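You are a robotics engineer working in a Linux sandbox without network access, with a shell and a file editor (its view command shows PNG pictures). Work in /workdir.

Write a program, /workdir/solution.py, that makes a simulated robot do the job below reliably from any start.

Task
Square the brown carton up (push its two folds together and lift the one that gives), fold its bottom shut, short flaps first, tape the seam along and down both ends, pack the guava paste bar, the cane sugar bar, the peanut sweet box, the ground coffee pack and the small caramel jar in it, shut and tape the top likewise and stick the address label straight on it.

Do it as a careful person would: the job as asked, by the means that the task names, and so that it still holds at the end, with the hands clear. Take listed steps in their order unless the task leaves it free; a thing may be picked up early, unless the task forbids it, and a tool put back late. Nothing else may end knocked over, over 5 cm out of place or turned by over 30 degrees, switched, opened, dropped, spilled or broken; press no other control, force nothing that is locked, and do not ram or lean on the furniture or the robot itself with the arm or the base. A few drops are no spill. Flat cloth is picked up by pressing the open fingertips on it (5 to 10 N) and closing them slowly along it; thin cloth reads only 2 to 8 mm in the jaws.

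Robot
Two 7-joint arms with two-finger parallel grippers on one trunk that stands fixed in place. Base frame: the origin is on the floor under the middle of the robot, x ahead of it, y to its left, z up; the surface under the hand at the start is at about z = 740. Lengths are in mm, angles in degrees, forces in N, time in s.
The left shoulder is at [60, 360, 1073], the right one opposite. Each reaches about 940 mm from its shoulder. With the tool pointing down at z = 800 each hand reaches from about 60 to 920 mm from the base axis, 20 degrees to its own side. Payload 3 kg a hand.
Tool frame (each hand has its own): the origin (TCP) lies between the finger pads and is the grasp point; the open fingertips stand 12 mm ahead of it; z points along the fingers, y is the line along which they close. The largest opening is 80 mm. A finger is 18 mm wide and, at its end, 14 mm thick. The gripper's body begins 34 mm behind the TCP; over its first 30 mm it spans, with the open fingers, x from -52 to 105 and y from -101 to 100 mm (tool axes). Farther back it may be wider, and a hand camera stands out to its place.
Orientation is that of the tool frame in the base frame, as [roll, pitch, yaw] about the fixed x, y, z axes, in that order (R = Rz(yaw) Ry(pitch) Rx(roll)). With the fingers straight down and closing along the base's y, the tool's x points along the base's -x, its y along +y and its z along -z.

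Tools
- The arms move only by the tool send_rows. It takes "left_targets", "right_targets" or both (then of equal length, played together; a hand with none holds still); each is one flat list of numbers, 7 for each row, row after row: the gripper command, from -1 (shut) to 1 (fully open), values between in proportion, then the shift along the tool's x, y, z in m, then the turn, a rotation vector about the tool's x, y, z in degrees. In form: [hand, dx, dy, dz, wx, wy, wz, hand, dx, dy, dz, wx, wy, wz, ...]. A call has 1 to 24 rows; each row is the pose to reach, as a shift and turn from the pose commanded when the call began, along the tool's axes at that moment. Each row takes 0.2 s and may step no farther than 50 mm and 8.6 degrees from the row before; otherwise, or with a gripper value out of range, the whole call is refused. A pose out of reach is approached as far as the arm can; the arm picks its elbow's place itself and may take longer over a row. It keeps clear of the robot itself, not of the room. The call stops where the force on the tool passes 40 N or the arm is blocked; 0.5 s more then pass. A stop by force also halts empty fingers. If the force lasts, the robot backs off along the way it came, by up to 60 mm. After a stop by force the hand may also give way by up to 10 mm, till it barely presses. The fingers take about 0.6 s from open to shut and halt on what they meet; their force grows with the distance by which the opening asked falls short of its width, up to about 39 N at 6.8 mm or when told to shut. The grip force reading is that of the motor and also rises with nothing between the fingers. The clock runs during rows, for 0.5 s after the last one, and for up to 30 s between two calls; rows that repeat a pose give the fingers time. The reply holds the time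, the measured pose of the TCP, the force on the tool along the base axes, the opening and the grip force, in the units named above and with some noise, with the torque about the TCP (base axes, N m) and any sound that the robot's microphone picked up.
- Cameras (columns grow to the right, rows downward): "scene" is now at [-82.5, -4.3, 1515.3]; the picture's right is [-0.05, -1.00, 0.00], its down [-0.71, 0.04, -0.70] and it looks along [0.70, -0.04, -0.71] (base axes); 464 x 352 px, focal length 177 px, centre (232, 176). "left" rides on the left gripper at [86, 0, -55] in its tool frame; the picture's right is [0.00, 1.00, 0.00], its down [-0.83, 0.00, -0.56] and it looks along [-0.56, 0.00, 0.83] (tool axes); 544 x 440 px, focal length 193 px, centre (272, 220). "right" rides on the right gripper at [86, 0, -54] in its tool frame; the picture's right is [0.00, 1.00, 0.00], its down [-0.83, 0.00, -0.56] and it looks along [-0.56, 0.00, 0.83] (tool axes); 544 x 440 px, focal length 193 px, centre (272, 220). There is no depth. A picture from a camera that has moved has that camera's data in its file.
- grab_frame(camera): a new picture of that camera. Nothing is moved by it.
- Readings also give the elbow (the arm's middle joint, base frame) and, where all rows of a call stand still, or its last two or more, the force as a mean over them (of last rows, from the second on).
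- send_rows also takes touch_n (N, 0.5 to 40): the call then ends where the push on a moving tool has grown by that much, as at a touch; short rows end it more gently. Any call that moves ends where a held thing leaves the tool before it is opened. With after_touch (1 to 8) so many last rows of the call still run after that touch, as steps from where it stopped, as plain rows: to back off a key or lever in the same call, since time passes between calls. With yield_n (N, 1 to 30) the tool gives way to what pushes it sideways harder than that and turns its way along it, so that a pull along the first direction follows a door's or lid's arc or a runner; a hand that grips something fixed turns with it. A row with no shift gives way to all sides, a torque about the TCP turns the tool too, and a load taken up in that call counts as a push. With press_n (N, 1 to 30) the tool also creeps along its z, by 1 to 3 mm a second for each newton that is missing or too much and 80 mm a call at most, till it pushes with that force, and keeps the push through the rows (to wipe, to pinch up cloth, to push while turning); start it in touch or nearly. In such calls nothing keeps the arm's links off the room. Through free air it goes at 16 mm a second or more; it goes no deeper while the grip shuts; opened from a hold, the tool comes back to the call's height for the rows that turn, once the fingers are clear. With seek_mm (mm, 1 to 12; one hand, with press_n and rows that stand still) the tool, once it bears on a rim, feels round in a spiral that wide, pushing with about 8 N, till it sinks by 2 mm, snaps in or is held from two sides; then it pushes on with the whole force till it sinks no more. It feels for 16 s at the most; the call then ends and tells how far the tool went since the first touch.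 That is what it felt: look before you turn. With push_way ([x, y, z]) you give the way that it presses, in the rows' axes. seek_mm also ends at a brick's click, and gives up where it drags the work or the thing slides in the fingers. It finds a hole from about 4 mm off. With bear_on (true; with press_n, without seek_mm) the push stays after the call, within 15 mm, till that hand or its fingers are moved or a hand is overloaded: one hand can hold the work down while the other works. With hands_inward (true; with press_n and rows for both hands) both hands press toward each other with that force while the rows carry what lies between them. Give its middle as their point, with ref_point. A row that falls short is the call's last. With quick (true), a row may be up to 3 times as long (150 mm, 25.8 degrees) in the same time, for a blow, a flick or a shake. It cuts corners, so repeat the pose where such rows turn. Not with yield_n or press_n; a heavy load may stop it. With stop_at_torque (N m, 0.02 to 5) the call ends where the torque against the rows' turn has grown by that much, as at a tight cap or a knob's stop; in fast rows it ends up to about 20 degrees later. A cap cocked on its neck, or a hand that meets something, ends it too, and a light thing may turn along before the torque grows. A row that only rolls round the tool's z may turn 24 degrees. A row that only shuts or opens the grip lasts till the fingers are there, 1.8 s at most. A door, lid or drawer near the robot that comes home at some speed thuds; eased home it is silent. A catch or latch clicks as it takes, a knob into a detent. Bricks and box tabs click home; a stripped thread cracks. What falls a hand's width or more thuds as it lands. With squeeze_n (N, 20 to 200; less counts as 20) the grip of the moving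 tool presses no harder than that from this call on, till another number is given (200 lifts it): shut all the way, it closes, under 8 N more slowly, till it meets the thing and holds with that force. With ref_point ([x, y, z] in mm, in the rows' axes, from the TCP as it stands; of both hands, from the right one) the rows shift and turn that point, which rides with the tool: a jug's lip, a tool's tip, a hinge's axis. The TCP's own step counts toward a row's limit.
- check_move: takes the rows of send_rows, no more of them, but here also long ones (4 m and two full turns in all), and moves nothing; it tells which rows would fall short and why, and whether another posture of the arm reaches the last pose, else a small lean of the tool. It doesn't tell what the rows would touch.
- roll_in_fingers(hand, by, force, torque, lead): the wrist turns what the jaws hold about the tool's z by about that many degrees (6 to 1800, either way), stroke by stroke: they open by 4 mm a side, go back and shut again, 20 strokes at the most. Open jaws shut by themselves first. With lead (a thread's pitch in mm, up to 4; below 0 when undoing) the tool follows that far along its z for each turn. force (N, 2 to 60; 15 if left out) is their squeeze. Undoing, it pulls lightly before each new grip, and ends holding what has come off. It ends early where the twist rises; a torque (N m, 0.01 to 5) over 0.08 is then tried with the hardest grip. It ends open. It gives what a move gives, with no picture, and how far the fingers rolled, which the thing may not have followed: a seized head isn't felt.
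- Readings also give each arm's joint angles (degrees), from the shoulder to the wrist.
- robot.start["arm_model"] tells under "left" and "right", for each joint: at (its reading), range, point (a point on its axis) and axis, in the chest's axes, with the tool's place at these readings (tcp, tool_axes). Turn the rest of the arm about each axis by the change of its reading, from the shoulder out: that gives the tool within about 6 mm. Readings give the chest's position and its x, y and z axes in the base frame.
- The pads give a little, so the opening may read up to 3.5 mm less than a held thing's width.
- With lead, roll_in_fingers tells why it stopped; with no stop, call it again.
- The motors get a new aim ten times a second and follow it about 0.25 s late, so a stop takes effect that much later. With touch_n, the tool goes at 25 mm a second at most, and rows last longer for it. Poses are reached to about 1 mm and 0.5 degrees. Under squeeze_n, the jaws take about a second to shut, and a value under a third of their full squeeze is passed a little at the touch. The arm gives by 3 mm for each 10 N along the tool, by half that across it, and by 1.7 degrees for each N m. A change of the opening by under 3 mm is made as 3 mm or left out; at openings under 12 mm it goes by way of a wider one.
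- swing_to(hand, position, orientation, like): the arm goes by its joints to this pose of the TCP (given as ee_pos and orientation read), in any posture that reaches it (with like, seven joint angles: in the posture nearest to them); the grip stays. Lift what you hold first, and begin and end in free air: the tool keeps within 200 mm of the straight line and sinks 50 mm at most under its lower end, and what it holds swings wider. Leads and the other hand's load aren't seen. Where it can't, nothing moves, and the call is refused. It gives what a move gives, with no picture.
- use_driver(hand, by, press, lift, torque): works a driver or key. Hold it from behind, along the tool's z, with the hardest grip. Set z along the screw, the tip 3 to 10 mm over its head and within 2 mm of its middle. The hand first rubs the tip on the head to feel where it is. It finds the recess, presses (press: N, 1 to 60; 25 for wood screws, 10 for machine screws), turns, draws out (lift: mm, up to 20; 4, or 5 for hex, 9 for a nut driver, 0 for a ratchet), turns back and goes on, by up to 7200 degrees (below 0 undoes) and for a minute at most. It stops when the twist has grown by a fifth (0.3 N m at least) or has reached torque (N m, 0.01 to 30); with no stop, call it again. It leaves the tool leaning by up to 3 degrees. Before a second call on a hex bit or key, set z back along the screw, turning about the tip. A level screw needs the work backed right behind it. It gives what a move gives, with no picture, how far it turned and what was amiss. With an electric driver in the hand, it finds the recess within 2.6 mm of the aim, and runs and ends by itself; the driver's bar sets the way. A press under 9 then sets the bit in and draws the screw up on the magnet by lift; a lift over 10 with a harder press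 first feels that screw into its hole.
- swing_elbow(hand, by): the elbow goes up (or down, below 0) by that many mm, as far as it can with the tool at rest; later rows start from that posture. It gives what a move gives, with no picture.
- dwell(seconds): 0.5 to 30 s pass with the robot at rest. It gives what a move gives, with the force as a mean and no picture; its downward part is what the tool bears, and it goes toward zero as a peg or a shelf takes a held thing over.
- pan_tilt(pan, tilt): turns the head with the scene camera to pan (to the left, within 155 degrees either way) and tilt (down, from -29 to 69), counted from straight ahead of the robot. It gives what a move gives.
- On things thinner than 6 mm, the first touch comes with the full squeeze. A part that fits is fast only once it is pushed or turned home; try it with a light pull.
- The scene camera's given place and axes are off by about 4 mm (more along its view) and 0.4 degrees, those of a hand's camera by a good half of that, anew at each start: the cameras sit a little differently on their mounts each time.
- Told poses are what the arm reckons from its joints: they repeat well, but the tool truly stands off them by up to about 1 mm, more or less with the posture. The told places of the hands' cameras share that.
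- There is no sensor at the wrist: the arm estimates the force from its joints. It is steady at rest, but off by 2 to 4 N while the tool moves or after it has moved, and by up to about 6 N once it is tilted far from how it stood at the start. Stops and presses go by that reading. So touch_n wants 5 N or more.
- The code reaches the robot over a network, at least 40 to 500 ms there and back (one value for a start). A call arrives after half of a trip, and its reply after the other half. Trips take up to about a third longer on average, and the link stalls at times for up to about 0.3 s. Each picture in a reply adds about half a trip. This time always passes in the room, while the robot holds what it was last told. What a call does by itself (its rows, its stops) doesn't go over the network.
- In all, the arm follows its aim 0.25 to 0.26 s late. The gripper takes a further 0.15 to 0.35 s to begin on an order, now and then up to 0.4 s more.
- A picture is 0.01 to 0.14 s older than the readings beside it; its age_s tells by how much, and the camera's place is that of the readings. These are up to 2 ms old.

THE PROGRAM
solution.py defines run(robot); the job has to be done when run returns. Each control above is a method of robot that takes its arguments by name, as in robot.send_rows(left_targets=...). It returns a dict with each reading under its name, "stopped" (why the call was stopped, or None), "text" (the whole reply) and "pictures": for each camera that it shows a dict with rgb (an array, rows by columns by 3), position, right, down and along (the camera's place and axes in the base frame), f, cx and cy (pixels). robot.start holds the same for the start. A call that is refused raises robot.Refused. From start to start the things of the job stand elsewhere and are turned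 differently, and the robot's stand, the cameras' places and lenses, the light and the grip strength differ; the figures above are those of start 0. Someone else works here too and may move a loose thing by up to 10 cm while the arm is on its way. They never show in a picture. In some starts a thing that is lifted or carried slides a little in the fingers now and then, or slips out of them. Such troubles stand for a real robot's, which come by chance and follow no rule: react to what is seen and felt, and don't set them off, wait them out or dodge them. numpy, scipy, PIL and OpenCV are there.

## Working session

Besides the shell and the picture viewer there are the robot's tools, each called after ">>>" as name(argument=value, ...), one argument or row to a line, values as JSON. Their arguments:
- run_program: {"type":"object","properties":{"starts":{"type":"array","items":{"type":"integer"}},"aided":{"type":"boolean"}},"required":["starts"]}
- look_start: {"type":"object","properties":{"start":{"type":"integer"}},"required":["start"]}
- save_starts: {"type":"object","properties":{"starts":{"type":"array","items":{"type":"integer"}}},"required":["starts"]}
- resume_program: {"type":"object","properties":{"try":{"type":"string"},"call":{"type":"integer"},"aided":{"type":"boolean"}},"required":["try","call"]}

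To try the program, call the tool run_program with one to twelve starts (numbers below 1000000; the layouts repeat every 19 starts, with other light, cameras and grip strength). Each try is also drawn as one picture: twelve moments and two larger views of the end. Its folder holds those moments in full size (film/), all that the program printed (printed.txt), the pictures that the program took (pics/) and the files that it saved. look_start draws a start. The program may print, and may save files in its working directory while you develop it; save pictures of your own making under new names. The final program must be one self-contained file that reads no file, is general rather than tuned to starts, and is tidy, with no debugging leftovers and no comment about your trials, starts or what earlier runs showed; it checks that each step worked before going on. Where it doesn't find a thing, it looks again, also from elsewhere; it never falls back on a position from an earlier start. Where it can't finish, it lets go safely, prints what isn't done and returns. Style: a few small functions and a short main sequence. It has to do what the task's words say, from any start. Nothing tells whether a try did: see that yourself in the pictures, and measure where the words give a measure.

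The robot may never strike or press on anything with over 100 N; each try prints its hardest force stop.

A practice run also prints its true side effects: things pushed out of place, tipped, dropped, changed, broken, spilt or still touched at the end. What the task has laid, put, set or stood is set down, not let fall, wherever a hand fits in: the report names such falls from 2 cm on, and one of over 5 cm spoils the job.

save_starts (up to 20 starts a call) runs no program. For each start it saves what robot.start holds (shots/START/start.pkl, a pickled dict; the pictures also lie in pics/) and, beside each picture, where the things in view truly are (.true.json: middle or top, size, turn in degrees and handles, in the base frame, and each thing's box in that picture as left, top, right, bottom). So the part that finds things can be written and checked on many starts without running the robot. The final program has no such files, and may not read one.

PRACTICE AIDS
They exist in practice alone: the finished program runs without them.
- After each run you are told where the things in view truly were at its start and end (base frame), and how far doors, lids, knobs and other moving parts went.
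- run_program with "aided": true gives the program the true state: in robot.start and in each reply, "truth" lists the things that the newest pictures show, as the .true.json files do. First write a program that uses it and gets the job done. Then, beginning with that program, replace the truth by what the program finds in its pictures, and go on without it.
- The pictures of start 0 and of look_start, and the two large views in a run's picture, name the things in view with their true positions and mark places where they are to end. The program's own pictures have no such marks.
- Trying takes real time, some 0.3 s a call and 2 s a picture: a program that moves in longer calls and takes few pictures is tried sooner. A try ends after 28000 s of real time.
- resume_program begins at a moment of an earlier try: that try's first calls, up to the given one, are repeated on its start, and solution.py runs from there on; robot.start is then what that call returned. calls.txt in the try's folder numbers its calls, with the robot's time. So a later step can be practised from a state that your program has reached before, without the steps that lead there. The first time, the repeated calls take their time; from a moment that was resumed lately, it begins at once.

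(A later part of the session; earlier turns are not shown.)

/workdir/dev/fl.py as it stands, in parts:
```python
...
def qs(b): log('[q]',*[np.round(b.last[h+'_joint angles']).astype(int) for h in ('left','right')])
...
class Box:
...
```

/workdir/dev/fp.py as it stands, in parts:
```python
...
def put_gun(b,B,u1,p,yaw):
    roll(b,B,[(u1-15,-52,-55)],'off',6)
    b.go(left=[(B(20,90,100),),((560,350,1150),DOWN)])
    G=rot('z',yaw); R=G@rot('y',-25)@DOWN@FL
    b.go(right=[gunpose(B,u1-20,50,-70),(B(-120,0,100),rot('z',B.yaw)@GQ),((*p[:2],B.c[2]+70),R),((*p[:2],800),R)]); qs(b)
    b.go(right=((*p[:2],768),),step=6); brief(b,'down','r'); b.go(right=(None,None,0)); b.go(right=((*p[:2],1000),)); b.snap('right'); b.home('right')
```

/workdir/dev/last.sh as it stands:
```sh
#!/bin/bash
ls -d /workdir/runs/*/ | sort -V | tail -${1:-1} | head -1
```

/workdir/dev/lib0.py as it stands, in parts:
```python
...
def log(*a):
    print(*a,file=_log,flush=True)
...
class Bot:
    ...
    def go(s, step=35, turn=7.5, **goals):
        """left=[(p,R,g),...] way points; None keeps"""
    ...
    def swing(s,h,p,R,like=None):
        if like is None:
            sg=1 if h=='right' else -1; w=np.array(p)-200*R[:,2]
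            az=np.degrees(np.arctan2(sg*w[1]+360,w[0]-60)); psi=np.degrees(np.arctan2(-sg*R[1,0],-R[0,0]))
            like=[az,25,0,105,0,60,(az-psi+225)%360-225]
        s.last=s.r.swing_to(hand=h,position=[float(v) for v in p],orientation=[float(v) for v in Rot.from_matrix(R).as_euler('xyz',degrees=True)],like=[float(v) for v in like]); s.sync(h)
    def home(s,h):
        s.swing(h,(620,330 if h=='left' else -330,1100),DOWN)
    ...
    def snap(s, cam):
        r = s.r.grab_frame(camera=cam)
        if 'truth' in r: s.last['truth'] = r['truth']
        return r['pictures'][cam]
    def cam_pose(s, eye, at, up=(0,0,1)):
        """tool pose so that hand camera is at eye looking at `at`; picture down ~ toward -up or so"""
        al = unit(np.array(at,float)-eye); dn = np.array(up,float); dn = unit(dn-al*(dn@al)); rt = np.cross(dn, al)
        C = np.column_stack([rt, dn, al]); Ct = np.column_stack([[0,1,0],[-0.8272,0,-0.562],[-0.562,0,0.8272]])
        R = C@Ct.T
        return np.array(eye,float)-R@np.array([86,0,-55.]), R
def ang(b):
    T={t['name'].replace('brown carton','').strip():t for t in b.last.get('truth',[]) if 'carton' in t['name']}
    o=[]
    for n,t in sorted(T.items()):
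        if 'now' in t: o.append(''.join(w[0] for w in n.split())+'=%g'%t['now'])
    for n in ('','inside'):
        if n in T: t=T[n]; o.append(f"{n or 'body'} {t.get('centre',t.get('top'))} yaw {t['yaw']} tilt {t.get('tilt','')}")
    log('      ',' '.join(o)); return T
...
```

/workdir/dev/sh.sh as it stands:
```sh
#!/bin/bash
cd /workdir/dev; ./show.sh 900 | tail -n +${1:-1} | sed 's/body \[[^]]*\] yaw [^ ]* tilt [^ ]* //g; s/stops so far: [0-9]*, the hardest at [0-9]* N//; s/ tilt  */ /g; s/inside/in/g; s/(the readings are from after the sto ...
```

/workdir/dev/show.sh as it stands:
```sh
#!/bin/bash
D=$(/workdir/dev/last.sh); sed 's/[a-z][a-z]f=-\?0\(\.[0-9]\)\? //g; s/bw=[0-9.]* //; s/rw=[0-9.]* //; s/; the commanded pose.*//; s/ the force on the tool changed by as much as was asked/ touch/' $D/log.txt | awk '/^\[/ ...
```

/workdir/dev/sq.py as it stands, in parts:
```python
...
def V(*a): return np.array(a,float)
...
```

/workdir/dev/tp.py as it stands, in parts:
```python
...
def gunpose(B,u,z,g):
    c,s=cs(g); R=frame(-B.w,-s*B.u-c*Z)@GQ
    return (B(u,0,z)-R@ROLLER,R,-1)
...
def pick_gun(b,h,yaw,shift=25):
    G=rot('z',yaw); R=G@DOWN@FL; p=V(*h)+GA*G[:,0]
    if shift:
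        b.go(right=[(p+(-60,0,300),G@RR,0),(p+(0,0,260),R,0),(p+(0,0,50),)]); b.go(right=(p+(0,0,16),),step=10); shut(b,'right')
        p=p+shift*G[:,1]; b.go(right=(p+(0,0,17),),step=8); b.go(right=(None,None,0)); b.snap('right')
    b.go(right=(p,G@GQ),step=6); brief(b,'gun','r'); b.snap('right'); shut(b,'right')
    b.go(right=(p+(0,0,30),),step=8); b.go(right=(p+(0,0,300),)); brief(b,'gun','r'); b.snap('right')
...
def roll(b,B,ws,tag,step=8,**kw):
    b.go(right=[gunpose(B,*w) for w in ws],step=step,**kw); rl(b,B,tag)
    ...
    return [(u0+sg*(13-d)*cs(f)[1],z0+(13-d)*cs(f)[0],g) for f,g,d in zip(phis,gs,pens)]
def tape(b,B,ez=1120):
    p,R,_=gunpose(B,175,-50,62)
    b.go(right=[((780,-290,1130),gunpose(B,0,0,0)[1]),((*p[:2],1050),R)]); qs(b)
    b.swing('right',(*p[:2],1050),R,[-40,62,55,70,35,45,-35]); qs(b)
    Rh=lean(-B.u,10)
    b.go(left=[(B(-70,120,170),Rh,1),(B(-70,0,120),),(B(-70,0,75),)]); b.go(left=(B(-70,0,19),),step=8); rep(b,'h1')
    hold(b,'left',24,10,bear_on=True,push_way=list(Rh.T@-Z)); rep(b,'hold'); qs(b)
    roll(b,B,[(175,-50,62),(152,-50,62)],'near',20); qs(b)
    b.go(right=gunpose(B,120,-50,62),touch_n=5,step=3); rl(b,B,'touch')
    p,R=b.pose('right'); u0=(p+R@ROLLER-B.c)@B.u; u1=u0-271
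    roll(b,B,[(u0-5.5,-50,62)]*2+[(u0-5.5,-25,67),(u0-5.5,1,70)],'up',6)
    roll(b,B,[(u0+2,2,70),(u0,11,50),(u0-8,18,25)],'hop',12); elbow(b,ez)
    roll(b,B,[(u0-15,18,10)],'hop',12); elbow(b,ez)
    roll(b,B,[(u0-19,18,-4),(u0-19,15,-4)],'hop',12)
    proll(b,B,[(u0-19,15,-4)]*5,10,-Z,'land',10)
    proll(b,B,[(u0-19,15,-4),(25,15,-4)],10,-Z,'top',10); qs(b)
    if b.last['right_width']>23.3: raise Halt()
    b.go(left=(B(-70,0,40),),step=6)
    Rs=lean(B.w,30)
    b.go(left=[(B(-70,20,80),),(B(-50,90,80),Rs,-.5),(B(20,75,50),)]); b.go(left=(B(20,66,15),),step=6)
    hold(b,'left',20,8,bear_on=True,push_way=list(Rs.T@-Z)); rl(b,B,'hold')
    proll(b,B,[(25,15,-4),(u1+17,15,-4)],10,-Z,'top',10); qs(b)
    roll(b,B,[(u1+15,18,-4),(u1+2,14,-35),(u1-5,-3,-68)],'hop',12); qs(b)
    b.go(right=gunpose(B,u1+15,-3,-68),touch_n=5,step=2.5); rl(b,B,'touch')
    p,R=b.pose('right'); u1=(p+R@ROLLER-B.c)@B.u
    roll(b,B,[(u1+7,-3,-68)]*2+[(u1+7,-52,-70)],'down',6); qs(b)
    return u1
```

>>> resume_program(
  try="079_start36",
  call=268,
  aided=true,
)

```text
start 36: the program ran to its end; ended at 610 s after 32 calls; force stops 0; side effects: none; picture: runs/081_start36/film.png
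truly, at the start (base frame, mm): brown carton middle [710.0, 75.0, 742.0], turned -90.0 degrees; guava paste bar middle [888.0, 256.0, 756.0], turned 135.0 degrees; brown carton inside top [665.0, 75.0, 828.0], turned -90.0 degrees; cane sugar bar middle [648.0, 271.0, 754.0], turned -12.0 degrees; peanut sweet box middle [821.0, 438.0, 757.0], turned -116.0 degrees; ground coffee pack middle [712.0, 410.0, 759.0], turned -14.0 degrees; small caramel jar middle [658.0, 490.0, 770.0], turned -168.0 degrees; address label middle [695.0, -485.0, 815.0], turned -90.0 degrees; brown carton back bottom flap middle [616.0, -95.0, 752.0], turned to 0.0 degrees (shut 90.0, open 0.0); brown carton back wall middle [710.0, -95.0, 752.0], turned to 178.0 degrees (shut 90.0, open 0.0); red tape gun middle [724.0, -316.0, 769.0], turned 2.0 degrees; brown carton front bottom flap middle [616.0, 75.0, 742.0], turned to 0.0 degrees (shut 90.0, open 0.0); brown carton back top flap middle [804.0, -95.0, 752.0], turned to 0.0 degrees (shut 90.0, open 0.0); brown carton left bottom flap middle [620.0, 110.0, 749.0], turned to 0.0 degrees (shut 90.0, open 0.0)
truly, at the end (base frame, mm): brown carton middle [568.0, -85.0, 792.0], turned 131.0 degrees; guava paste bar middle [650.0, -5.0, 759.0], turned -137.0 degrees; brown carton inside top [633.0, -28.0, 748.0], turned 131.0 degrees; cane sugar bar middle [642.0, -9.0, 789.0], turned 44.0 degrees; peanut sweet box middle [570.0, 25.0, 764.0], turned -137.0 degrees; ground coffee pack middle [674.0, -88.0, 766.0], turned 41.0 degrees; small caramel jar middle [587.0, -62.0, 773.0], turned 46.0 degrees; address label middle [695.0, -485.0, 815.0], turned -90.0 degrees; brown carton front top flap middle [593.0, -63.0, 871.0], turned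 to 50.1 degrees (shut 90.0, open 0.0); red tape gun middle [724.0, -290.0, 769.0], turned 3.0 degrees; brown carton left top flap middle [682.0, -86.0, 840.0], turned to 88.8 degrees (shut 90.0, open 0.0); label feeder middle [721.0, -485.0, 777.0], turned -90.0 degrees; brown carton left wall middle [712.0, -117.0, 792.0], turned to 87.9 degrees (shut 90.0, open 0.0); brown carton back top flap middle [673.0, 15.0, 875.0], turned to 41.5 degrees (shut 90.0, open 0.0); brown carton right top flap middle [580.0, 34.0, 840.0], turned to 88.6 degrees (shut 90.0, open 0.0); brown carton right wall middle [550.0, 66.0, 792.0], turned to 87.9 degrees (shut 90.0, open 0.0)
truly, parts that move: brown carton back bottom flap turns from 90 (shut) to 0 (open) degrees: 0 at the start, 0 to 90 on the way, 90 at the end; brown carton back wall turns from 90 (shut) to 0 (open) degrees: 178 at the start, 92 to 178 on the way, 92.1 at the end; brown carton front bottom flap turns from 90 (shut) to 0 (open) degrees: 0 at the start, 0 to 90 on the way, 90 at the end; brown carton back top flap turns from 90 (shut) to 0 (open) degrees: 0 at the start, -48.3 to 89.2 on the way, 41.5 at the end; brown carton left bottom flap turns from 90 (shut) to 0 (open) degrees: 0 at the start, 0 to 89.8 on the way, 89.7 at the end; brown carton left top flap turns from 90 (shut) to 0 (open) degrees: -49.1 at the start, -49.1 to 124.2 on the way, 88.8 at the end; brown carton front top flap turns from 90 (shut) to 0 (open) degrees: -48.5 at the start, -48.5 to 90 on the way, 50.1 at the end; brown carton right top flap turns from 90 (shut) to 0 (open) degrees: -49.3 at the start, -49.3 to 125.5 on the way, 88.6 at the end
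```

```bash
cd /workdir/dev; ./sh.sh 1 220 | sed 's/[a-z]bf=[0-9.]* //g; s/[a-z]w=[0-9.]* //g'; tail -1 $(./last.sh)calls.txt
```

```text
[q] [ 28 -6 0 136 0 50 -19] [ 12 39 2 72 -1 70 -118]
[sw] 552.4 l:F[-1 -1 -2] [ 488 131 1004] r:F[ 0 -1 1] [ 778 -185 1003] | btf=-48.3 ftf=-48.5 ltf=-49.1 rtf=-49.3 in [633.0, -27.0, 748.0] yaw 132.0 
[q] [ 27 9 1 141 0 30 -19] [ 12 47 3 77 -2 56 -118]
[dn] 554.1 l:F[-1 0 0] [488 132 878] r:F[0 1 0] [ 778 -186 878] | btf=-48.3 ltf=-49.1 rtf=-49.3 in [633.0, -27.0, 748.0] yaw 132.0 
[-52] 555.4 l:F[-1 -1 -2] [511 106 887] r:F[0 1 1] [ 755 -159 888] | btf=-48.2 ltf=-32.3 rtf=-31.6 in [634.0, -29.0, 748.0] yaw 131.0 
[-31] 556.7 l:F[-2 1 0] [521 95 905] r:F[0 1 3] [ 745 -149 904] | btf=-48.2 ltf=-23.3 rtf=-20 in [633.0, -28.0, 748.0] yaw 131.0 
[-10] 558.0 l:F[-3 -1 -1] [535 79 916] r:F[1 1 0] [ 731 -133 916] | btf=-48.2 ftf=-48.4 ltf=-8.8 rtf=-5.9 in [633.0, -28.0, 748.0] yaw 131.0 
[short105] 563.5 l:F[ 0 -1 3] [586 23 845] r:F[-3 4 4] [679 -76 844] | ltf=102.8 rtf=101.4 in [633.0, -28.0, 748.0] yaw 131.0 
[short] 565.2 l:F[ 2 -4 2] [581 29 826] r:F[-4 4 4] [684 -81 828] | ltf=124.2 rtf=125.5 in [633.0, -28.0, 748.0] yaw 131.0 
[q] [ 30 31 2 117 1 27 -17] [ 18 42 6 93 2 46 -112]
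[rel] 569.9 l:F[-2 0 0] [627 129 994] r:F[1 2 1] [ 604 -217 994] | btf=-48.2 ftf=-48.4 ltf=64.8 rtf=65.5 in [633.0, -28.0, 748.0] yaw 131.0 
[hold] 577.9 l:F[-1 -1 3] [663 -2 851] r:F[0 0 2] [ 491 -153 863] | btf=-48.2 ftf=-48.4 ltf=91.9 rtf=91.2 in [633.0, -28.0, 748.0] yaw 131.0 
[r0] 581.2 l:F[-2 0 2] [663 -2 851] r:F[ 1 -1 2] [556 -96 920] | btf=-48.2 ltf=92.1 rtf=91.4 in [633.0, -28.0, 748.0] yaw 131.0 
[r24] 582.7 l:F[-3 0 2] [663 -2 851] r:F[-3 0 4] [577 -77 911] | btf=-48.2 ftf=24.5 ltf=92 rtf=91.3 in [633.0, -28.0, 748.0] yaw 131.0 
[r48] 584.2 l:F[-3 -1 2] [663 -2 851] r:F[-1 1 6] [593 -64 892] | btf=-48.2 ftf=47.8 ltf=92 rtf=91.3 in [633.0, -28.0, 748.0] yaw 131.0 
[r72] 585.7 l:F[-2 -1 1] [663 -2 851] r:F[0 2 8] [599 -59 876] | btf=-48.2 ftf=69.4 ltf=92.1 rtf=91.3 in [633.0, -28.0, 748.0] yaw 131.0 
[r90] 587.2 l:F[-2 0 1] [663 -2 851] r:F[-3 1 8] [601 -56 860] | btf=-48.2 ftf=89 ltf=92 rtf=91.3 in [633.0, -28.0, 748.0] yaw 131.0 
[q] [ 21 43 12 89 -10 50 -102] [-10 40 42 133 14 -29 -42]
[left off] 590.4 l:F[-1 -1 1] [776 98 864] r:F[-4 2 7] [602 -56 859] | btf=-48.2 ftf=90 ltf=89.7 rtf=89.7 in [633.0, -28.0, 748.0] yaw 131.0 
[l0] 593.8 l:F[-1 0 0] [709 40 920] r:F[-3 2 8] [602 -56 859] | ftf=90 ltf=89.7 rtf=89.7 in [633.0, -28.0, 748.0] yaw 131.0 
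[l54] 596.3 l:F[0 0 7] [672 6 888] r:F[-2 2 7] [602 -56 859] | btf=52.4 ftf=90 ltf=89.7 rtf=89.7 in [633.0, -28.0, 748.0] yaw 131.0 
[l90] 598.8 l:F[0 3 7] [666 0 860] r:F[-2 2 7] [602 -56 859] | btf=89.2 ftf=90 ltf=89.7 rtf=89.7 in [633.0, -28.0, 748.0] yaw 131.0 
[q] [ 5 61 26 64 17 80 -122] [-10 40 42 133 14 -29 -42]
[rel] 602.7 l:F[-2 0 1] [743 71 993] r:F[0 2 1] [ 520 -126 993] | btf=41.5 ftf=50.1 ltf=88.8 rtf=88.6 in [633.0, -28.0, 748.0] yaw 131.0 | guava paste bar [650.0, -5.0, 759.0] -137.0 0 | cane sugar 
300 609.8 s grab_frame
```

```bash
cd /workdir/dev; cat e8.py | tail -20
cat > e14.py <<'E'
def main(b):
    B=Box((633,-28,843),-48.5)
    pick_gun(b,(632,-312,769),3,0)
    u1=tape(b,B,1100)
    for g in (-60,-52,-46,-40): roll(b,B,[(u1+5,-52,g)],'cut',6)
    put_gun(b,B,u1,V(682,-330,769),2); b.home('left'); b.snap('scene'); ang(b)
E
sed -i 's/(u0-5.5,-25,67),(u0-5.5,1,70)\]/(u0-5.5,-25,GM-3),(u0-5.5,1,GM)]/; s/(u0+2,2,70)/(u0+2,2,GM)/; s/^def tape(b,B,ez=1120):/def tape(b,B,ez=1120):\n    GM=70 if B.c[2]>900 else 64/' tp.py
./mk.sh lib0.py sq.py fl.py tp.py fp.py pk.py e14.py tail.py
```

```text
def main(b):
    B=Box((623.7,-33.8,927),-44)
    u1=tape(b,B)
    for g in (-60,-52,-46,-40,-34): roll(b,B,[(u1+5,-52,g)],'cut%d'%g,6)
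    roll(b,B,[(u1-20,-52,-55)],'off',6)
    b.go(left=[(B(20,90,100),),((600,350,1150),DOWN)]); roll(b,B,[(u1-30,40,-45),(-120,80,-10),(120,80,10),(250,80,10)],'away',30); qs(b)
    look(b,B(-230,60,110),B(-100,0,-10)); b.snap('scene')
built
```

>>> resume_program(
  try="081_start36",
  call=300,
  aided=true,
)

```text
start 36: the program ran to its end; ended at 630 s after 10 calls; force stops 0; side effects: yard tape gun is still touched; picture: runs/082_start36/film.png
truly, at the start (base frame, mm): brown carton middle [710.0, 75.0, 742.0], turned -90.0 degrees; guava paste bar middle [888.0, 256.0, 756.0], turned 135.0 degrees; brown carton inside top [665.0, 75.0, 828.0], turned -90.0 degrees; cane sugar bar middle [648.0, 271.0, 754.0], turned -12.0 degrees; peanut sweet box middle [821.0, 438.0, 757.0], turned -116.0 degrees; ground coffee pack middle [712.0, 410.0, 759.0], turned -14.0 degrees; small caramel jar middle [658.0, 490.0, 770.0], turned -168.0 degrees; address label middle [695.0, -485.0, 815.0], turned -90.0 degrees; brown carton back bottom flap middle [616.0, -95.0, 752.0], turned to 0.0 degrees (shut 90.0, open 0.0); brown carton back wall middle [710.0, -95.0, 752.0], turned to 178.0 degrees (shut 90.0, open 0.0); red tape gun middle [724.0, -316.0, 769.0], turned 2.0 degrees; brown carton front bottom flap middle [616.0, 75.0, 742.0], turned to 0.0 degrees (shut 90.0, open 0.0); brown carton back top flap middle [804.0, -95.0, 752.0], turned to 0.0 degrees (shut 90.0, open 0.0); brown carton left bottom flap middle [620.0, 110.0, 749.0], turned to 0.0 degrees (shut 90.0, open 0.0)
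truly, at the end (base frame, mm): brown carton middle [568.0, -85.0, 792.0], turned 131.0 degrees; ground coffee pack middle [674.0, -88.0, 766.0], turned 41.0 degrees; small caramel jar middle [587.0, -62.0, 773.0], turned 46.0 degrees; address label middle [695.0, -485.0, 815.0], turned -90.0 degrees; red tape gun middle [718.0, -289.0, 789.0], turned 3.0 degrees; label feeder middle [721.0, -485.0, 777.0], turned -90.0 degrees; brown carton left wall middle [712.0, -117.0, 792.0], turned to 87.9 degrees (shut 90.0, open 0.0); brown carton left top flap middle [682.0, -86.0, 840.0], turned to 88.8 degrees (shut 90.0, open 0.0); brown carton left bottom flap middle [682.0, -86.0, 745.0], turned to 89.7 degrees (shut 90.0, open 0.0); brown carton front top flap middle [593.0, -63.0, 871.0], turned to 50.1 degrees (shut 90.0, open 0.0); brown carton back top flap middle [673.0, 15.0, 875.0], turned to 41.5 degrees (shut 90.0, open 0.0); brown carton back wall middle [694.0, 34.0, 792.0], turned to 92.1 degrees (shut 90.0, open 0.0); brown carton right top flap middle [580.0, 34.0, 840.0], turned to 88.6 degrees (shut 90.0, open 0.0); brown carton right wall middle [550.0, 66.0, 792.0], turned to 87.9 degrees (shut 90.0, open 0.0)
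truly, parts that move: brown carton back bottom flap turns from 90 (shut) to 0 (open) degrees: 0 at the start, 0 to 90 on the way, 90 at the end; brown carton back wall turns from 90 (shut) to 0 (open) degrees: 178 at the start, 92 to 178 on the way, 92.1 at the end; brown carton front bottom flap turns from 90 (shut) to 0 (open) degrees: 0 at the start, 0 to 90 on the way, 90 at the end; brown carton back top flap turns from 90 (shut) to 0 (open) degrees: 0 at the start, -48.3 to 89.2 on the way, 41.5 at the end; brown carton left bottom flap turns from 90 (shut) to 0 (open) degrees: 0 at the start, 0 to 89.8 on the way, 89.7 at the end; brown carton left top flap turns from 90 (shut) to 0 (open) degrees: -49.1 at the start, -49.1 to 124.2 on the way, 88.8 at the end; brown carton front top flap turns from 90 (shut) to 0 (open) degrees: -48.5 at the start, -48.5 to 90 on the way, 50.1 at the end; brown carton right top flap turns from 90 (shut) to 0 (open) degrees: -49.3 at the start, -49.3 to 125.5 on the way, 88.6 at the end
```

```bash
cd /workdir/dev; ./sh.sh 1 260 | sed 's/[a-z]bf=[0-9.]* //g; s/[a-z]w=[0-9.]* //g; s/[lr]tf=[0-9.]* //g'; tail -1 $(./last.sh)calls.txt
```

```text
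[gun] t=623.4 r:[ 682.1 -309.8 768.8] F[0. 1.7 3.4] w50.2
!! ['right hand OOR: row 1 (row 1: joint 7 at its end (1 is at the shoulder); short by 10.0 mm and 0.0 degrees)'] {'right': array([ 681.8, -309.5, 822.9])}
[HALT] t=628.9 stop=None
 l [620.1, 329.9, 1100.5] [180.0, -0.2, -179.9] F [-0.8, -1.5, -0.4] T [0.18, -0.08, 0.15] w 50.0 0.0 q [4, 1, -1, 113, 0, 66, 3] err [ 0.1 -0.3 0. ]
 r [681.8, -309.5, 822.9] [179.8, -26.2, 3.4] F [-0.8, -1.0, -0.5] T [0.13, -0.14, -0.18] w 21.7 29.8 q [55, 46, -46, 117, 90, 21, 119] err [0. 0. 0.]
 ['right hand OOR: row 1 (row 1: joint 7 at its end (1 is at the shoulder); short by 10.0 mm and 0.0 degrees)'] | btf=41.5 ftf=50.1 in [633.0, -28.0, 748.0] yaw 131.0 
310 629.7 s grab_frame
```

```bash
cd /workdir/dev; python3 - <<'E'
s=open('tp.py').read()
s=s.replace("""    if shift:
        b.go(right=[(p+(-60,0,300),G@RR,0),(p+(0,0,260),R,0),(p+(0,0,50),)]); b.go""","""    b.swing('right',p+(0,0,260),R); b.go(right=(p+(0,0,50),R,0))
    if shift:
        b.go""")
open('tp.py','w').write(s)
E
./mk.sh lib0.py sq.py fl.py tp.py fp.py pk.py e14.py tail.py
```

```text
built
```

>>> resume_program(
  try="081_start36",
  call=300,
  aided=true,
)

```text
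start 36: the program crashed; ended at 634 s after 11 calls; force stops 0; side effects: yard tape gun is still touched; picture: runs/083_start36/film.png
truly, at the start (base frame, mm): brown carton middle [710.0, 75.0, 742.0], turned -90.0 degrees; guava paste bar middle [888.0, 256.0, 756.0], turned 135.0 degrees; brown carton inside top [665.0, 75.0, 828.0], turned -90.0 degrees; cane sugar bar middle [648.0, 271.0, 754.0], turned -12.0 degrees; peanut sweet box middle [821.0, 438.0, 757.0], turned -116.0 degrees; ground coffee pack middle [712.0, 410.0, 759.0], turned -14.0 degrees; small caramel jar middle [658.0, 490.0, 770.0], turned -168.0 degrees; address label middle [695.0, -485.0, 815.0], turned -90.0 degrees; brown carton back bottom flap middle [616.0, -95.0, 752.0], turned to 0.0 degrees (shut 90.0, open 0.0); brown carton back wall middle [710.0, -95.0, 752.0], turned to 178.0 degrees (shut 90.0, open 0.0); red tape gun middle [724.0, -316.0, 769.0], turned 2.0 degrees; brown carton front bottom flap middle [616.0, 75.0, 742.0], turned to 0.0 degrees (shut 90.0, open 0.0); brown carton back top flap middle [804.0, -95.0, 752.0], turned to 0.0 degrees (shut 90.0, open 0.0); brown carton left bottom flap middle [620.0, 110.0, 749.0], turned to 0.0 degrees (shut 90.0, open 0.0)
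truly, at the end (base frame, mm): brown carton middle [568.0, -85.0, 792.0], turned 131.0 degrees; ground coffee pack middle [674.0, -88.0, 766.0], turned 41.0 degrees; small caramel jar middle [587.0, -62.0, 773.0], turned 46.0 degrees; address label middle [695.0, -485.0, 815.0], turned -90.0 degrees; red tape gun middle [846.0, -266.0, 1015.0], turned 131.0 degrees; brown carton left top flap middle [682.0, -86.0, 840.0], turned to 88.8 degrees (shut 90.0, open 0.0); brown carton left wall middle [712.0, -117.0, 792.0], turned to 87.9 degrees (shut 90.0, open 0.0); label feeder middle [721.0, -485.0, 777.0], turned -90.0 degrees; brown carton back top flap middle [673.0, 15.0, 875.0], turned to 41.5 degrees (shut 90.0, open 0.0); brown carton right top flap middle [580.0, 34.0, 840.0], turned to 88.6 degrees (shut 90.0, open 0.0); brown carton front top flap middle [593.0, -63.0, 871.0], turned to 50.1 degrees (shut 90.0, open 0.0); brown carton left bottom flap middle [682.0, -86.0, 745.0], turned to 89.7 degrees (shut 90.0, open 0.0); brown carton right wall middle [550.0, 66.0, 792.0], turned to 87.9 degrees (shut 90.0, open 0.0); leaflet middle [1069.0, 0.0, 873.0], turned -90.0 degrees; brown carton back wall middle [694.0, 34.0, 792.0], turned to 92.1 degrees (shut 90.0, open 0.0)
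truly, parts that move: brown carton back bottom flap turns from 90 (shut) to 0 (open) degrees: 0 at the start, 0 to 0 on the way, 0 at the end; brown carton back wall turns from 90 (shut) to 0 (open) degrees: 178 at the start, 92.1 to 178 on the way, 92.1 at the end; brown carton front bottom flap turns from 90 (shut) to 0 (open) degrees: 0 at the start, 0 to 90 on the way, 90 at the end; brown carton back top flap turns from 90 (shut) to 0 (open) degrees: 0 at the start, 0 to 41.5 on the way, 41.5 at the end; brown carton left bottom flap turns from 90 (shut) to 0 (open) degrees: 0 at the start, 0 to 89.7 on the way, 89.7 at the end; brown carton front top flap turns from 90 (shut) to 0 (open) degrees: 50.1 at the start, 50.1 to 50.1 on the way, 50.1 at the end; brown carton left top flap turns from 90 (shut) to 0 (open) degrees: 88.8 at the start, 88.8 to 88.8 on the way, 88.8 at the end; brown carton left wall turns from 90 (shut) to 0 (open) degrees: 87.9 at the start, 87.9 to 87.9 on the way, 87.9 at the end
Traceback (most recent call last):
  File "solution.py", line 347, in run
    try: main(b)
         ~~~~^^^
  File "solution.py", line 342, in main
    u1=tape(b,B,1100)
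  File "solution.py", line 255, in tape
    b.swing('right',(*p[:2],1050),R,[-40,62,55,70,35,45,-35]); qs(b)
    ~~~~~~~^^^^^^^^^^^^^^^^^^^^^^^^^^^^^^^^^^^^^^^^^^^^^^^^^^
  File "solution.py", line 75, in swing
    s.last=s.r.swing_to(hand=h,position=[float(v) for v in p],orientation=[float(v) for v in Rot.from_matrix(R).as_euler('xyz',degrees=True)],like=[float(v) for v in like]); s.sync(h)
           ~~~~~~~~~~~~^^^^^^^^^^^^^^^^^^^^^^^^^^^^^^^^^^^^^^^^^^^^^^^^^^^^^^^^^^^^^^^^^^^^^^^^^^^^^^^^^^^^^^^^^^^^^^^^^^^^^^^^^^^^^^^^^^^^^^^^^^^^^^^^^^^^^^^^^^^^^^^^^^^^^
Refused: it found no way there; nothing moved
```

```bash
cd /workdir/dev; ./sh.sh 1 260 | sed 's/[a-z]bf=[0-9.]* //g; s/[a-z]w=[0-9.]* //g; s/[lr]tf=[0-9.]* //g'; tail -1 $(./last.sh)calls.txt
```

```text
[gun] t=619.6 r:[ 681.9 -309.4 769.4] F[0.7 1.8 2.6] w40.3
[gun] t=626.2 r:[ 682.9 -310.4 1069.2] F[ 0.3 1.9 -3.1] w21.9
[q] [ 4 1 -1 112 0 66 3] [-11 44 7 75 85 65 -52]
310 634.0 s send_rows
```

```bash
cd /workdir/dev; python3 - <<'E'
s=open('tp.py').read()
s=s.replace("""    b.go(right=[((780,-290,1130),gunpose(B,0,0,0)[1]),((*p[:2],1050),R)]); qs(b)
    b.swing('right',(*p[:2],1050),R,[-40,62,55,70,35,45,-35]); qs(b)
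""","""    b.go(right=[((780,-290,1130),gunpose(B,0,0,0)[1])]); qs(b); log(p)
    b.swing('right',(*p[:2],1050),R,[-40,62,55,70,35,45,-35]); qs(b); log(b.last['right_elbow'])
""")
open('tp.py','w').write(s)
E
./mk.sh lib0.py sq.py fl.py tp.py fp.py pk.py e14.py tail.py
```

```text
built
```

>>> resume_program(
  try="081_start36",
  call=300,
  aided=true,
)

```text
start 36: the program ran to its end; ended at 718 s after 43 calls; force stops 1, the hardest at 40 N; side effects: yard tape gun is still touched; sweets label feed is still touched; picture: runs/084_start36/film.png
truly, at the start (base frame, mm): brown carton middle [710.0, 75.0, 742.0], turned -90.0 degrees; guava paste bar middle [888.0, 256.0, 756.0], turned 135.0 degrees; brown carton inside top [665.0, 75.0, 828.0], turned -90.0 degrees; cane sugar bar middle [648.0, 271.0, 754.0], turned -12.0 degrees; peanut sweet box middle [821.0, 438.0, 757.0], turned -116.0 degrees; ground coffee pack middle [712.0, 410.0, 759.0], turned -14.0 degrees; small caramel jar middle [658.0, 490.0, 770.0], turned -168.0 degrees; address label middle [695.0, -485.0, 815.0], turned -90.0 degrees; brown carton back bottom flap middle [616.0, -95.0, 752.0], turned to 0.0 degrees (shut 90.0, open 0.0); brown carton back wall middle [710.0, -95.0, 752.0], turned to 178.0 degrees (shut 90.0, open 0.0); red tape gun middle [724.0, -316.0, 769.0], turned 2.0 degrees; brown carton front bottom flap middle [616.0, 75.0, 742.0], turned to 0.0 degrees (shut 90.0, open 0.0); brown carton back top flap middle [804.0, -95.0, 752.0], turned to 0.0 degrees (shut 90.0, open 0.0); brown carton left bottom flap middle [620.0, 110.0, 749.0], turned to 0.0 degrees (shut 90.0, open 0.0)
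truly, at the end (base frame, mm): brown carton middle [569.0, -86.0, 792.0], turned 131.0 degrees; red tape gun middle [724.0, -310.0, 777.0], turned 2.0 degrees; label feeder middle [721.0, -485.0, 777.0], turned -90.0 degrees; brown carton left wall middle [713.0, -118.0, 792.0], turned to 87.9 degrees (shut 90.0, open 0.0); brown carton front bottom flap middle [602.0, -58.0, 742.0], turned to 90.0 degrees (shut 90.0, open 0.0); brown carton front top flap middle [602.0, -58.0, 843.0], turned to 90.2 degrees (shut 90.0, open 0.0); brown carton back top flap middle [663.0, 4.0, 843.0], turned to 90.3 degrees (shut 90.0, open 0.0); brown carton back wall middle [696.0, 33.0, 792.0], turned to 92.1 degrees (shut 90.0, open 0.0); brown carton right top flap middle [581.0, 33.0, 839.0], turned to 90.0 degrees (shut 90.0, open 0.0); brown carton right wall middle [552.0, 65.0, 792.0], turned to 87.9 degrees (shut 90.0, open 0.0)
truly, parts that move: brown carton back bottom flap turns from 90 (shut) to 0 (open) degrees: 0 at the start, 0 to 0 on the way, 0 at the end; brown carton back wall turns from 90 (shut) to 0 (open) degrees: 178 at the start, 92.1 to 178 on the way, 92.1 at the end; brown carton front bottom flap turns from 90 (shut) to 0 (open) degrees: 0 at the start, 0 to 90 on the way, 90 at the end; brown carton back top flap turns from 90 (shut) to 0 (open) degrees: 0 at the start, 0 to 90.3 on the way, 90.3 at the end; brown carton left bottom flap turns from 90 (shut) to 0 (open) degrees: 0 at the start, 0 to 89.8 on the way, 89.7 at the end; brown carton front top flap turns from 90 (shut) to 0 (open) degrees: 50.1 at the start, 50.1 to 90.3 on the way, 90.2 at the end; brown carton left top flap turns from 90 (shut) to 0 (open) degrees: 88.8 at the start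, 88.8 to 90 on the way, 90 at the end; brown carton left wall turns from 90 (shut) to 0 (open) degrees: 87.9 at the start, 87.9 to 87.9 on the way, 87.9 at the end
```

```bash
cd /workdir/dev; ./sh.sh 1 260 | sed 's/[a-z]bf=[0-9.]* //g; s/[a-z]w=[0-9.]* //g; s/[lr]tf=[0-9.]* //g'; tail -1 $(./last.sh)calls.txt
```

```text
[gun] t=619.6 r:[ 682.2 -309.5 768.8] F[1.5 1.7 2.7] w40.3
[gun] t=626.1 r:[ 681.9 -310.3 1068.5] F[ 1.8 1.4 -3.8] w21.9
[q] [ 4 1 -1 113 0 66 3] [ -6 14 9 106 85 33 -106]
[ 865.7 -291. 851.5]
[q] [ 4 1 -1 112 0 66 3] [-43 61 60 78 40 43 -41]
[326.2, -507.0, 1192.0]
[h1] 639.9 l:F[-1 -2 9] [588 25 867] r:F[-2 1 -3] [ 866 -291 1050] | btf=79 ftf=80.1 body [568.0, -85.0, 792.0] yaw 131.0 90
[hold] 642.6 l:F[-5 2 24] [588 24 858] r:F[-2 1 -3] [ 865 -291 1050] | btf=90.3 ftf=90.3 body [568.0, -85.0, 792.0] yaw 131.0 90
[q] [ 21 28 11 118 -5 25 -14] [-42 61 60 78 40 43 -41]
[near] 645.8 roller [149.6 -1.4 -46.5] F [-0.5 2.6 -0.2] T [-0. -0.7 -0.2] L [-3.8 -2.4 23.2] 21.9 [] | btf=90.3 ftf=90.3 body [568.0, -85.0, 792.0] yaw 131.0 90
[q] [ 21 28 11 118 -5 25 -14] [-39 78 56 76 40 39 -56]
!! ["stopped in row 6 (right hand): touch
[touch] 647.6 roller [138.7 -0.4 -46.8] F [-1.8 0.4 1.6] T [-0.1 -0.6 -0.2] L [-4.4 -2.5 24. ] 21.9 [] | btf=90.3 ftf=90.3 body [568.0, -85.0, 792.0] yaw 131.0 90
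[up] 650.6 roller [134.9 -0.4 -2.5] F [ 2.7 0.7 -2.4] T [ 0.3 -0.8 -0.4] L [-3.6 -2.1 22.5] 21.9 ['heard: rip, rip'] | btf=90.3 ftf=90.3 body [568.0, -85.0, 792.0] yaw 131.0 90
[hop] 654.1 roller [131. 0.1 15.3] F [ 0.7 1.4 -2.2] T [ 0.2 -0.2 0. ] L [-3.8 -2.1 23.1] 21.9 [] | btf=90.3 ftf=90.3 body [568.0, -85.0, 792.0] yaw 131.0 90
[elbow] [305.9, -573.0, 1100.0] [-55. 82. 79. 104. -57. 12. -3.] None []
[hop] 658.5 roller [124.1 -0.5 17.9] F [-0.8 -0.1 -1.4] T [-0.1 -0.1 -0.3] L [-4.6 -2.2 23.7] 21.9 [] | btf=90.3 ftf=90.3 body [568.0, -85.0, 792.0] yaw 131.0 90
[elbow] [303.1, -577.0, 1096.0] [-56. 84. 83. 106. -96. 18. 22.] None []
[hop] 662.0 roller [119. -0.2 14.7] F [ 0.7 2.1 -1.3] T [ 0. -0. 0.2] L [-3.8 -2.8 23.7] 21.9 [] | btf=90.3 ftf=90.3 body [568.0, -85.0, 792.0] yaw 131.0 90
[land] 663.7 roller [118.8 0. 14.3] F [1.4 2.5 6.1] T [ 0. -0.1 0.2] L [-3.3 -2.4 23.4] 21.9 ['heard: rip'] | btf=90.3 ftf=90.3 body [568.0, -85.0, 792.0] yaw 131.0 90
[top] 666.6 roller [26.4 -0.2 14.4] F [1. 1.5 7.9] T [-0.2 -0.1 -0.1] L [-2.3 -2.4 22.6] 21.9 ['heard: rip, rip'] | btf=90.3 ftf=90.3 body [568.0, -85.0, 792.0] yaw 131.0 90
[q] [ 21 28 11 118 -5 24 -14] [ -53 79 87 119 -131 30 52]
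[hold] 677.0 roller [25.7 -0.5 14.3] F [-0.1 1. 6.2] T [ 0. 0. -0.2] L [-8.7 -3.2 20.1] 21.9 [] | btf=90.3 ftf=90.3 body [568.0, -85.0, 792.0] yaw 131.0 90
[top] 681.0 roller [-115.6 -0.9 14.4] F [1.1 2. 5.7] T [-0. -0.1 -0. ] L [-7.7 -3.3 20.1] 21.9 ['heard: rip, rip, rip'] | btf=90.3 ftf=90.3 body [568.0, -85.0, 792.0] yaw 131.0 90
[q] [ 4 62 33 62 -2 73 -114] [ -44 78 91 127 -140 45 68]
[hop] 686.1 roller [-136.8 0.3 -4.1] F [ 0.8 -0. -2.5] T [0.4 0.1 0.1] L [-3.4 -3.5 19. ] 22.2 ['heard: rip'] | btf=90.3 ftf=90.3 body [569.0, -86.0, 792.0] yaw 131.0 90
[q] [ 4 62 33 62 -2 73 -114] [ 4 57 67 124 -149 90 56]
!! ["stopped in row 4 (right hand): touch
[touch] 687.6 roller [-135.2 1.4 -5.5] F [-0.4 -1.4 -1.9] T [0.3 0.2 0.3] L [-4.6 -3. 19.5] 22.2 [] | btf=90.3 ftf=90.3 body [569.0, -86.0, 792.0] yaw 131.0 90
[down] 690.9 roller [-131.6 -0.6 -53.4] F [-7.1 1.3 -0.5] T [0.1 0.7 0.2] L [-1. -2. 20.1] 23.0 ['heard: rip, snap, rip'] | btf=90.3 ftf=90.2 body [569.0, -86.0, 792.0] yaw 131.0 90
[q] [ 4 62 33 62 -2 73 -114] [ 12 55 57 121 -148 89 62]
[cut] 692.8 roller [-129.9 -0.9 -51.8] F [-3.2 0.7 -3. ] T [ 0.2 0.5 -0.1] L [-1.4 -1.7 20.4] 23.0 [] | btf=90.3 ftf=90.2 body [569.0, -86.0, 792.0] yaw 131.0 90
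[cut] 694.5 roller [-128.6 -1.5 -50.8] F [-1.8 1. -1.6] T [ 0.2 0.2 -0.2] L [-1.6 -1.9 20.6] 23.0 [] | btf=90.3 ftf=90.2 body [569.0, -86.0, 792.0] yaw 131.0 90
[cut] 696.2 roller [-128.3 -0.9 -50.5] F [-1.9 -0.3 -1. ] T [-0.1 0.2 -0.1] L [-1.1 -2.1 20.6] 22.8 [] | btf=90.3 ftf=90.2 body [569.0, -86.0, 792.0] yaw 131.0 90
[cut] 697.8 roller [-130.3 -1.4 -51.2] F [-3.5 -2.1 -1.9] T [ 0.3 0.3 -0.2] L [-1.5 -1.6 19.9] 22.8 ['heard: snap'] | btf=90.3 ftf=90.2 body [569.0, -86.0, 792.0] yaw 131.0 90
[off] 700.7 roller [-148.4 -0.8 -51.8] F [-1.5 -0.4 -1. ] T [ 0.2 0.1 -0. ] L [-0.4 -2.3 20.3] 22.2 [] | btf=90.3 ftf=90.2 body [569.0, -86.0, 792.0] yaw 131.0 90
[q] [-20 -12 19 120 4 71 -2] [ -61 65 62 116 -104 40 -118]
!! ['stopped in row 6 (right hand): the force on the tool passed its limit at 40 N 
[HALT] t=717.1 stop=stopped in row 6 (right hand): the force on the tool passed its limit at 40 N 
 l [559.8, 350.9, 1145.1] [-179.6, 0.1, 179.9] F [-1.1, 0.2, -0.2] T [-0.07, -0.13, 0.11] w 19.8 0.0 q [-20, -12, 20, 120, 4, 71, -2] err [-0.2 -0.9 -0.4]
 r [681.6, -329.2, 777.3] [178.8, -25.4, 2.8] F [0.8, -0.6, -3.2] T [0.0, 0.26, -0.03] w 21.9 29.7 q [-58, 66, 60, 115, -107, 39, -116] err [0. 0. 0.]
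 ['', 'stopped in row 6 (right hand): the force on the tool passed its limit at 40 N | btf=90.3 ftf=90.2 body [569.0, -86.0, 792.0] yaw 131.0 90
343 717.9 s grab_frame
```

```bash
cd /workdir/dev; tail -9 ../runs/084_start36/calls.txt | cut -c1-100
cat > e15.py <<'E'
def view(b,h,eye,at,up=(0,0,-1)):
    p,R=b.cam_pose(V(*eye),at,up); b.swing(h,p,R); b.snap(h)
def main(b):
    B=Box((633,-28,843),-48.5)
    b.go(right=((682,-330,810),)); b.go(right=[((682,-305,810),),((682,-305,768),)],step=6); b.go(right=(None,None,0)); b.go(right=((682,-305,1000),)); b.home('right')
    view(b,'left',B(-200,0,110),B(-110,0,-20),B.u)
    view(b,'left',B(0,0,190),B(0,0,0),-B.u)
    b.home('left')
    view(b,'right',B(210,0,110),B(110,0,-20),-B.u)
    b.home('right')
    view(b,'right',(640,-485,960),(690,-485,815),(-1,0,0)); log([t for t in b.last['truth'] if 'label' in t['name']])
    view(b,'right',(760,-485,1000),(695,-485,815),(-1,0,0))
    b.home('right')
E
./mk.sh lib0.py sq.py fl.py tp.py fp.py pk.py e15.py tail.py
```

```text
335 697.8 s send_rows
336 700.7 s send_rows
337 705.9 s send_rows
338 712.1 s send_rows
339 715.2 s send_rows
340 717.1 s send_rows
341 717.3 s grab_frame
342 717.6 s grab_frame
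343 717.9 s grab_frame
built
```

>>> resume_program(
  try="084_start36",
  call=340,
  aided=true,
)

```text
start 36: the program ran to its end; ended at 718 s after 4 calls; force stops 3, the hardest at 48 N; side effects: sweets carton back top is still touched; sweets carton front top is still touched; picture: runs/085_start36/film.png
truly, at the start (base frame, mm): brown carton middle [710.0, 75.0, 742.0], turned -90.0 degrees; guava paste bar middle [888.0, 256.0, 756.0], turned 135.0 degrees; brown carton inside top [665.0, 75.0, 828.0], turned -90.0 degrees; cane sugar bar middle [648.0, 271.0, 754.0], turned -12.0 degrees; peanut sweet box middle [821.0, 438.0, 757.0], turned -116.0 degrees; ground coffee pack middle [712.0, 410.0, 759.0], turned -14.0 degrees; small caramel jar middle [658.0, 490.0, 770.0], turned -168.0 degrees; address label middle [695.0, -485.0, 815.0], turned -90.0 degrees; brown carton back bottom flap middle [616.0, -95.0, 752.0], turned to 0.0 degrees (shut 90.0, open 0.0); brown carton back wall middle [710.0, -95.0, 752.0], turned to 178.0 degrees (shut 90.0, open 0.0); red tape gun middle [724.0, -316.0, 769.0], turned 2.0 degrees; brown carton front bottom flap middle [616.0, 75.0, 742.0], turned to 0.0 degrees (shut 90.0, open 0.0); brown carton back top flap middle [804.0, -95.0, 752.0], turned to 0.0 degrees (shut 90.0, open 0.0); brown carton left bottom flap middle [620.0, 110.0, 749.0], turned to 0.0 degrees (shut 90.0, open 0.0)
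truly, at the end (base frame, mm): brown carton middle [678.0, -362.0, 792.0], turned 173.0 degrees; guava paste bar middle [686.0, -247.0, 759.0], turned -96.0 degrees; cane sugar bar middle [684.0, -260.0, 789.0], turned 85.0 degrees; peanut sweet box middle [606.0, -278.0, 764.0], turned -95.0 degrees; ground coffee pack middle [759.0, -295.0, 766.0], turned 82.0 degrees; small caramel jar middle [674.0, -327.0, 773.0], turned 83.0 degrees; address label middle [695.0, -485.0, 815.0], turned -90.0 degrees; brown carton back top flap middle [690.0, -220.0, 872.0], turned to 47.1 degrees (shut 90.0, open 0.0); brown carton front top flap middle [683.0, -328.0, 870.0], turned to 51.1 degrees (shut 90.0, open 0.0); brown carton right top flap middle [609.0, -264.0, 840.0], turned to 88.7 degrees (shut 90.0, open 0.0); brown carton left top flap middle [764.0, -287.0, 840.0], turned to 88.8 degrees (shut 90.0, open 0.0); brown carton back wall middle [694.0, -189.0, 792.0], turned to 92.0 degrees (shut 90.0, open 0.0); brown carton right wall middle [566.0, -260.0, 792.0], turned to 88.0 degrees (shut 90.0, open 0.0); brown carton back bottom flap middle [689.0, -232.0, 742.0], turned to 90.0 degrees (shut 90.0, open 0.0); brown carton front bottom flap middle [684.0, -319.0, 742.0], turned to 90.0 degrees (shut 90.0, open 0.0); brown carton right bottom flap middle [609.0, -264.0, 745.0], turned to 89.7 degrees (shut 90.0, open 0.0)
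truly, parts that move: brown carton back bottom flap turns from 90 (shut) to 0 (open) degrees: 0 at the start, 0 to 90 on the way, 90 at the end; brown carton back wall turns from 90 (shut) to 0 (open) degrees: 178 at the start, 92 to 178 on the way, 92 at the end; brown carton front bottom flap turns from 90 (shut) to 0 (open) degrees: 0 at the start, 0 to 90 on the way, 90 at the end; brown carton back top flap turns from 90 (shut) to 0 (open) degrees: 0 at the start, 0 to 90.3 on the way, 47.1 at the end; brown carton left bottom flap turns from 90 (shut) to 0 (open) degrees: 0 at the start, 0 to 89.8 on the way, 89.7 at the end; brown carton front top flap turns from 90 (shut) to 0 (open) degrees: 50.1 at the start, 50.1 to 90.3 on the way, 51.1 at the end; brown carton left top flap turns from 90 (shut) to 0 (open) degrees: 88.8 at the start, 88.8 to 90 on the way, 88.8 at the end; brown carton left wall turns from 90 (shut) to 0 (open) degrees: 87.9 at the start, 87.9 to 88 on the way, 88 at the end
```

```bash
cd /workdir/dev; ./sh.sh 1 600; P=$(./last.sh)pics; ls $P | grep png | tail; tail -1 $(./last.sh)calls.txt
```

```text
!! ['stopped in row 2 (right hand): the force on the tool passed its limit at 40 N 
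[HALT] t=716.9 stop=stopped in row 2 (right hand): the force on the tool passed its limit at 40 N 
 l [559.0, 351.2, 1147.6] [-179.7, 0.0, -179.9] F [-1.0, 0.4, -0.6] T [0.0, -0.39, 0.13] w 19.8 0.0 q [-20, -12, 20, 120, 4, 72, -2] err [ 0.2 -0.5 -0.1]
 r [675.3, -272.9, 886.2] [-179.0, -24.9, -5.6] F [-3.1, -0.7, 8.1] T [0.39, 0.04, 0.01] w 0.0 22.7 q [-51, 42, 59, 120, -83, 33, -110] err [0. 0. 0.]
 ['', 'stopped in row 2 (right hand): the force on the tool passed its limit at 40 N | btf=47.1 ftf=51.1 lbf=89.7 ltf=88.8 lw=88 rtf=88.7 in [689.0, -276.0, 748.0] yaw 173.0 
405_scene.png
406_left.png
407_right.png
344 717.7 s grab_frame
```

```bash
cd /workdir/dev
cat > e15.py <<'E'
def view(b,h,eye,at,up=(0,0,-1)):
    p,R=b.cam_pose(V(*eye),at,up); b.swing(h,p,R); b.snap(h)
def lab(b,tag=''):
    log(tag,[(t['centre'],t['size'],t['yaw'],t['tilt']) for t in b.last['truth'] if 'address' in t['name']])
def main(b):
    view(b,'right',(660,-485,960),(690,-485,815),(-1,0,0)); log([t for t in b.last['truth'] if 'label' in t['name']])
    view(b,'right',(640,-590,880),(660,-485,810),(0,0,-1))
    view(b,'right',(540,-485,860),(660,-485,810),(0,0,-1))
    b.home('right')
E
./mk.sh lib0.py sq.py fl.py tp.py fp.py pk.py e15.py tail.py
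```

```text
built
```

>>> resume_program(
  try="081_start36",
  call=300,
  aided=true,
)

```text
start 36: the program ran to its end; ended at 625 s after 7 calls; force stops 2, the hardest at 53 N; side effects: none; picture: runs/086_start36/film.png
truly, at the start (base frame, mm): brown carton middle [710.0, 75.0, 742.0], turned -90.0 degrees; guava paste bar middle [888.0, 256.0, 756.0], turned 135.0 degrees; brown carton inside top [665.0, 75.0, 828.0], turned -90.0 degrees; cane sugar bar middle [648.0, 271.0, 754.0], turned -12.0 degrees; peanut sweet box middle [821.0, 438.0, 757.0], turned -116.0 degrees; ground coffee pack middle [712.0, 410.0, 759.0], turned -14.0 degrees; small caramel jar middle [658.0, 490.0, 770.0], turned -168.0 degrees; address label middle [695.0, -485.0, 815.0], turned -90.0 degrees; brown carton back bottom flap middle [616.0, -95.0, 752.0], turned to 0.0 degrees (shut 90.0, open 0.0); brown carton back wall middle [710.0, -95.0, 752.0], turned to 178.0 degrees (shut 90.0, open 0.0); red tape gun middle [724.0, -316.0, 769.0], turned 2.0 degrees; brown carton front bottom flap middle [616.0, 75.0, 742.0], turned to 0.0 degrees (shut 90.0, open 0.0); brown carton back top flap middle [804.0, -95.0, 752.0], turned to 0.0 degrees (shut 90.0, open 0.0); brown carton left bottom flap middle [620.0, 110.0, 749.0], turned to 0.0 degrees (shut 90.0, open 0.0)
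truly, at the end (base frame, mm): brown carton middle [568.0, -85.0, 792.0], turned 131.0 degrees; ground coffee pack middle [674.0, -88.0, 766.0], turned 41.0 degrees; small caramel jar middle [587.0, -62.0, 773.0], turned 46.0 degrees; address label middle [695.0, -485.0, 815.0], turned -90.0 degrees; brown carton front top flap middle [593.0, -63.0, 871.0], turned to 50.1 degrees (shut 90.0, open 0.0); red tape gun middle [724.0, -290.0, 769.0], turned 3.0 degrees; brown carton left top flap middle [682.0, -86.0, 840.0], turned to 88.8 degrees (shut 90.0, open 0.0); label feeder middle [721.0, -485.0, 777.0], turned -90.0 degrees; brown carton left wall middle [712.0, -117.0, 792.0], turned to 87.9 degrees (shut 90.0, open 0.0); brown carton back top flap middle [673.0, 15.0, 875.0], turned to 41.5 degrees (shut 90.0, open 0.0); brown carton right top flap middle [580.0, 34.0, 840.0], turned to 88.6 degrees (shut 90.0, open 0.0); brown carton right wall middle [550.0, 66.0, 792.0], turned to 87.9 degrees (shut 90.0, open 0.0); brown carton back wall middle [694.0, 34.0, 792.0], turned to 92.1 degrees (shut 90.0, open 0.0); brown carton left bottom flap middle [682.0, -86.0, 745.0], turned to 89.7 degrees (shut 90.0, open 0.0)
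truly, parts that move: brown carton back bottom flap turns from 90 (shut) to 0 (open) degrees: 0 at the start, 0 to 0 on the way, 0 at the end; brown carton back wall turns from 90 (shut) to 0 (open) degrees: 178 at the start, 92.1 to 178 on the way, 92.1 at the end; brown carton front bottom flap turns from 90 (shut) to 0 (open) degrees: 0 at the start, 0 to 0 on the way, 0 at the end; brown carton back top flap turns from 90 (shut) to 0 (open) degrees: 0 at the start, 0 to 41.5 on the way, 41.5 at the end; brown carton left bottom flap turns from 90 (shut) to 0 (open) degrees: 0 at the start, 0 to 89.7 on the way, 89.7 at the end; brown carton front top flap turns from 90 (shut) to 0 (open) degrees: 50.1 at the start, 50.1 to 50.1 on the way, 50.1 at the end; brown carton left top flap turns from 90 (shut) to 0 (open) degrees: 88.8 at the start, 88.8 to 88.8 on the way, 88.8 at the end; brown carton left wall turns from 90 (shut) to 0 (open) degrees: 87.9 at the start, 87.9 to 87.9 on the way, 87.9 at the end
```

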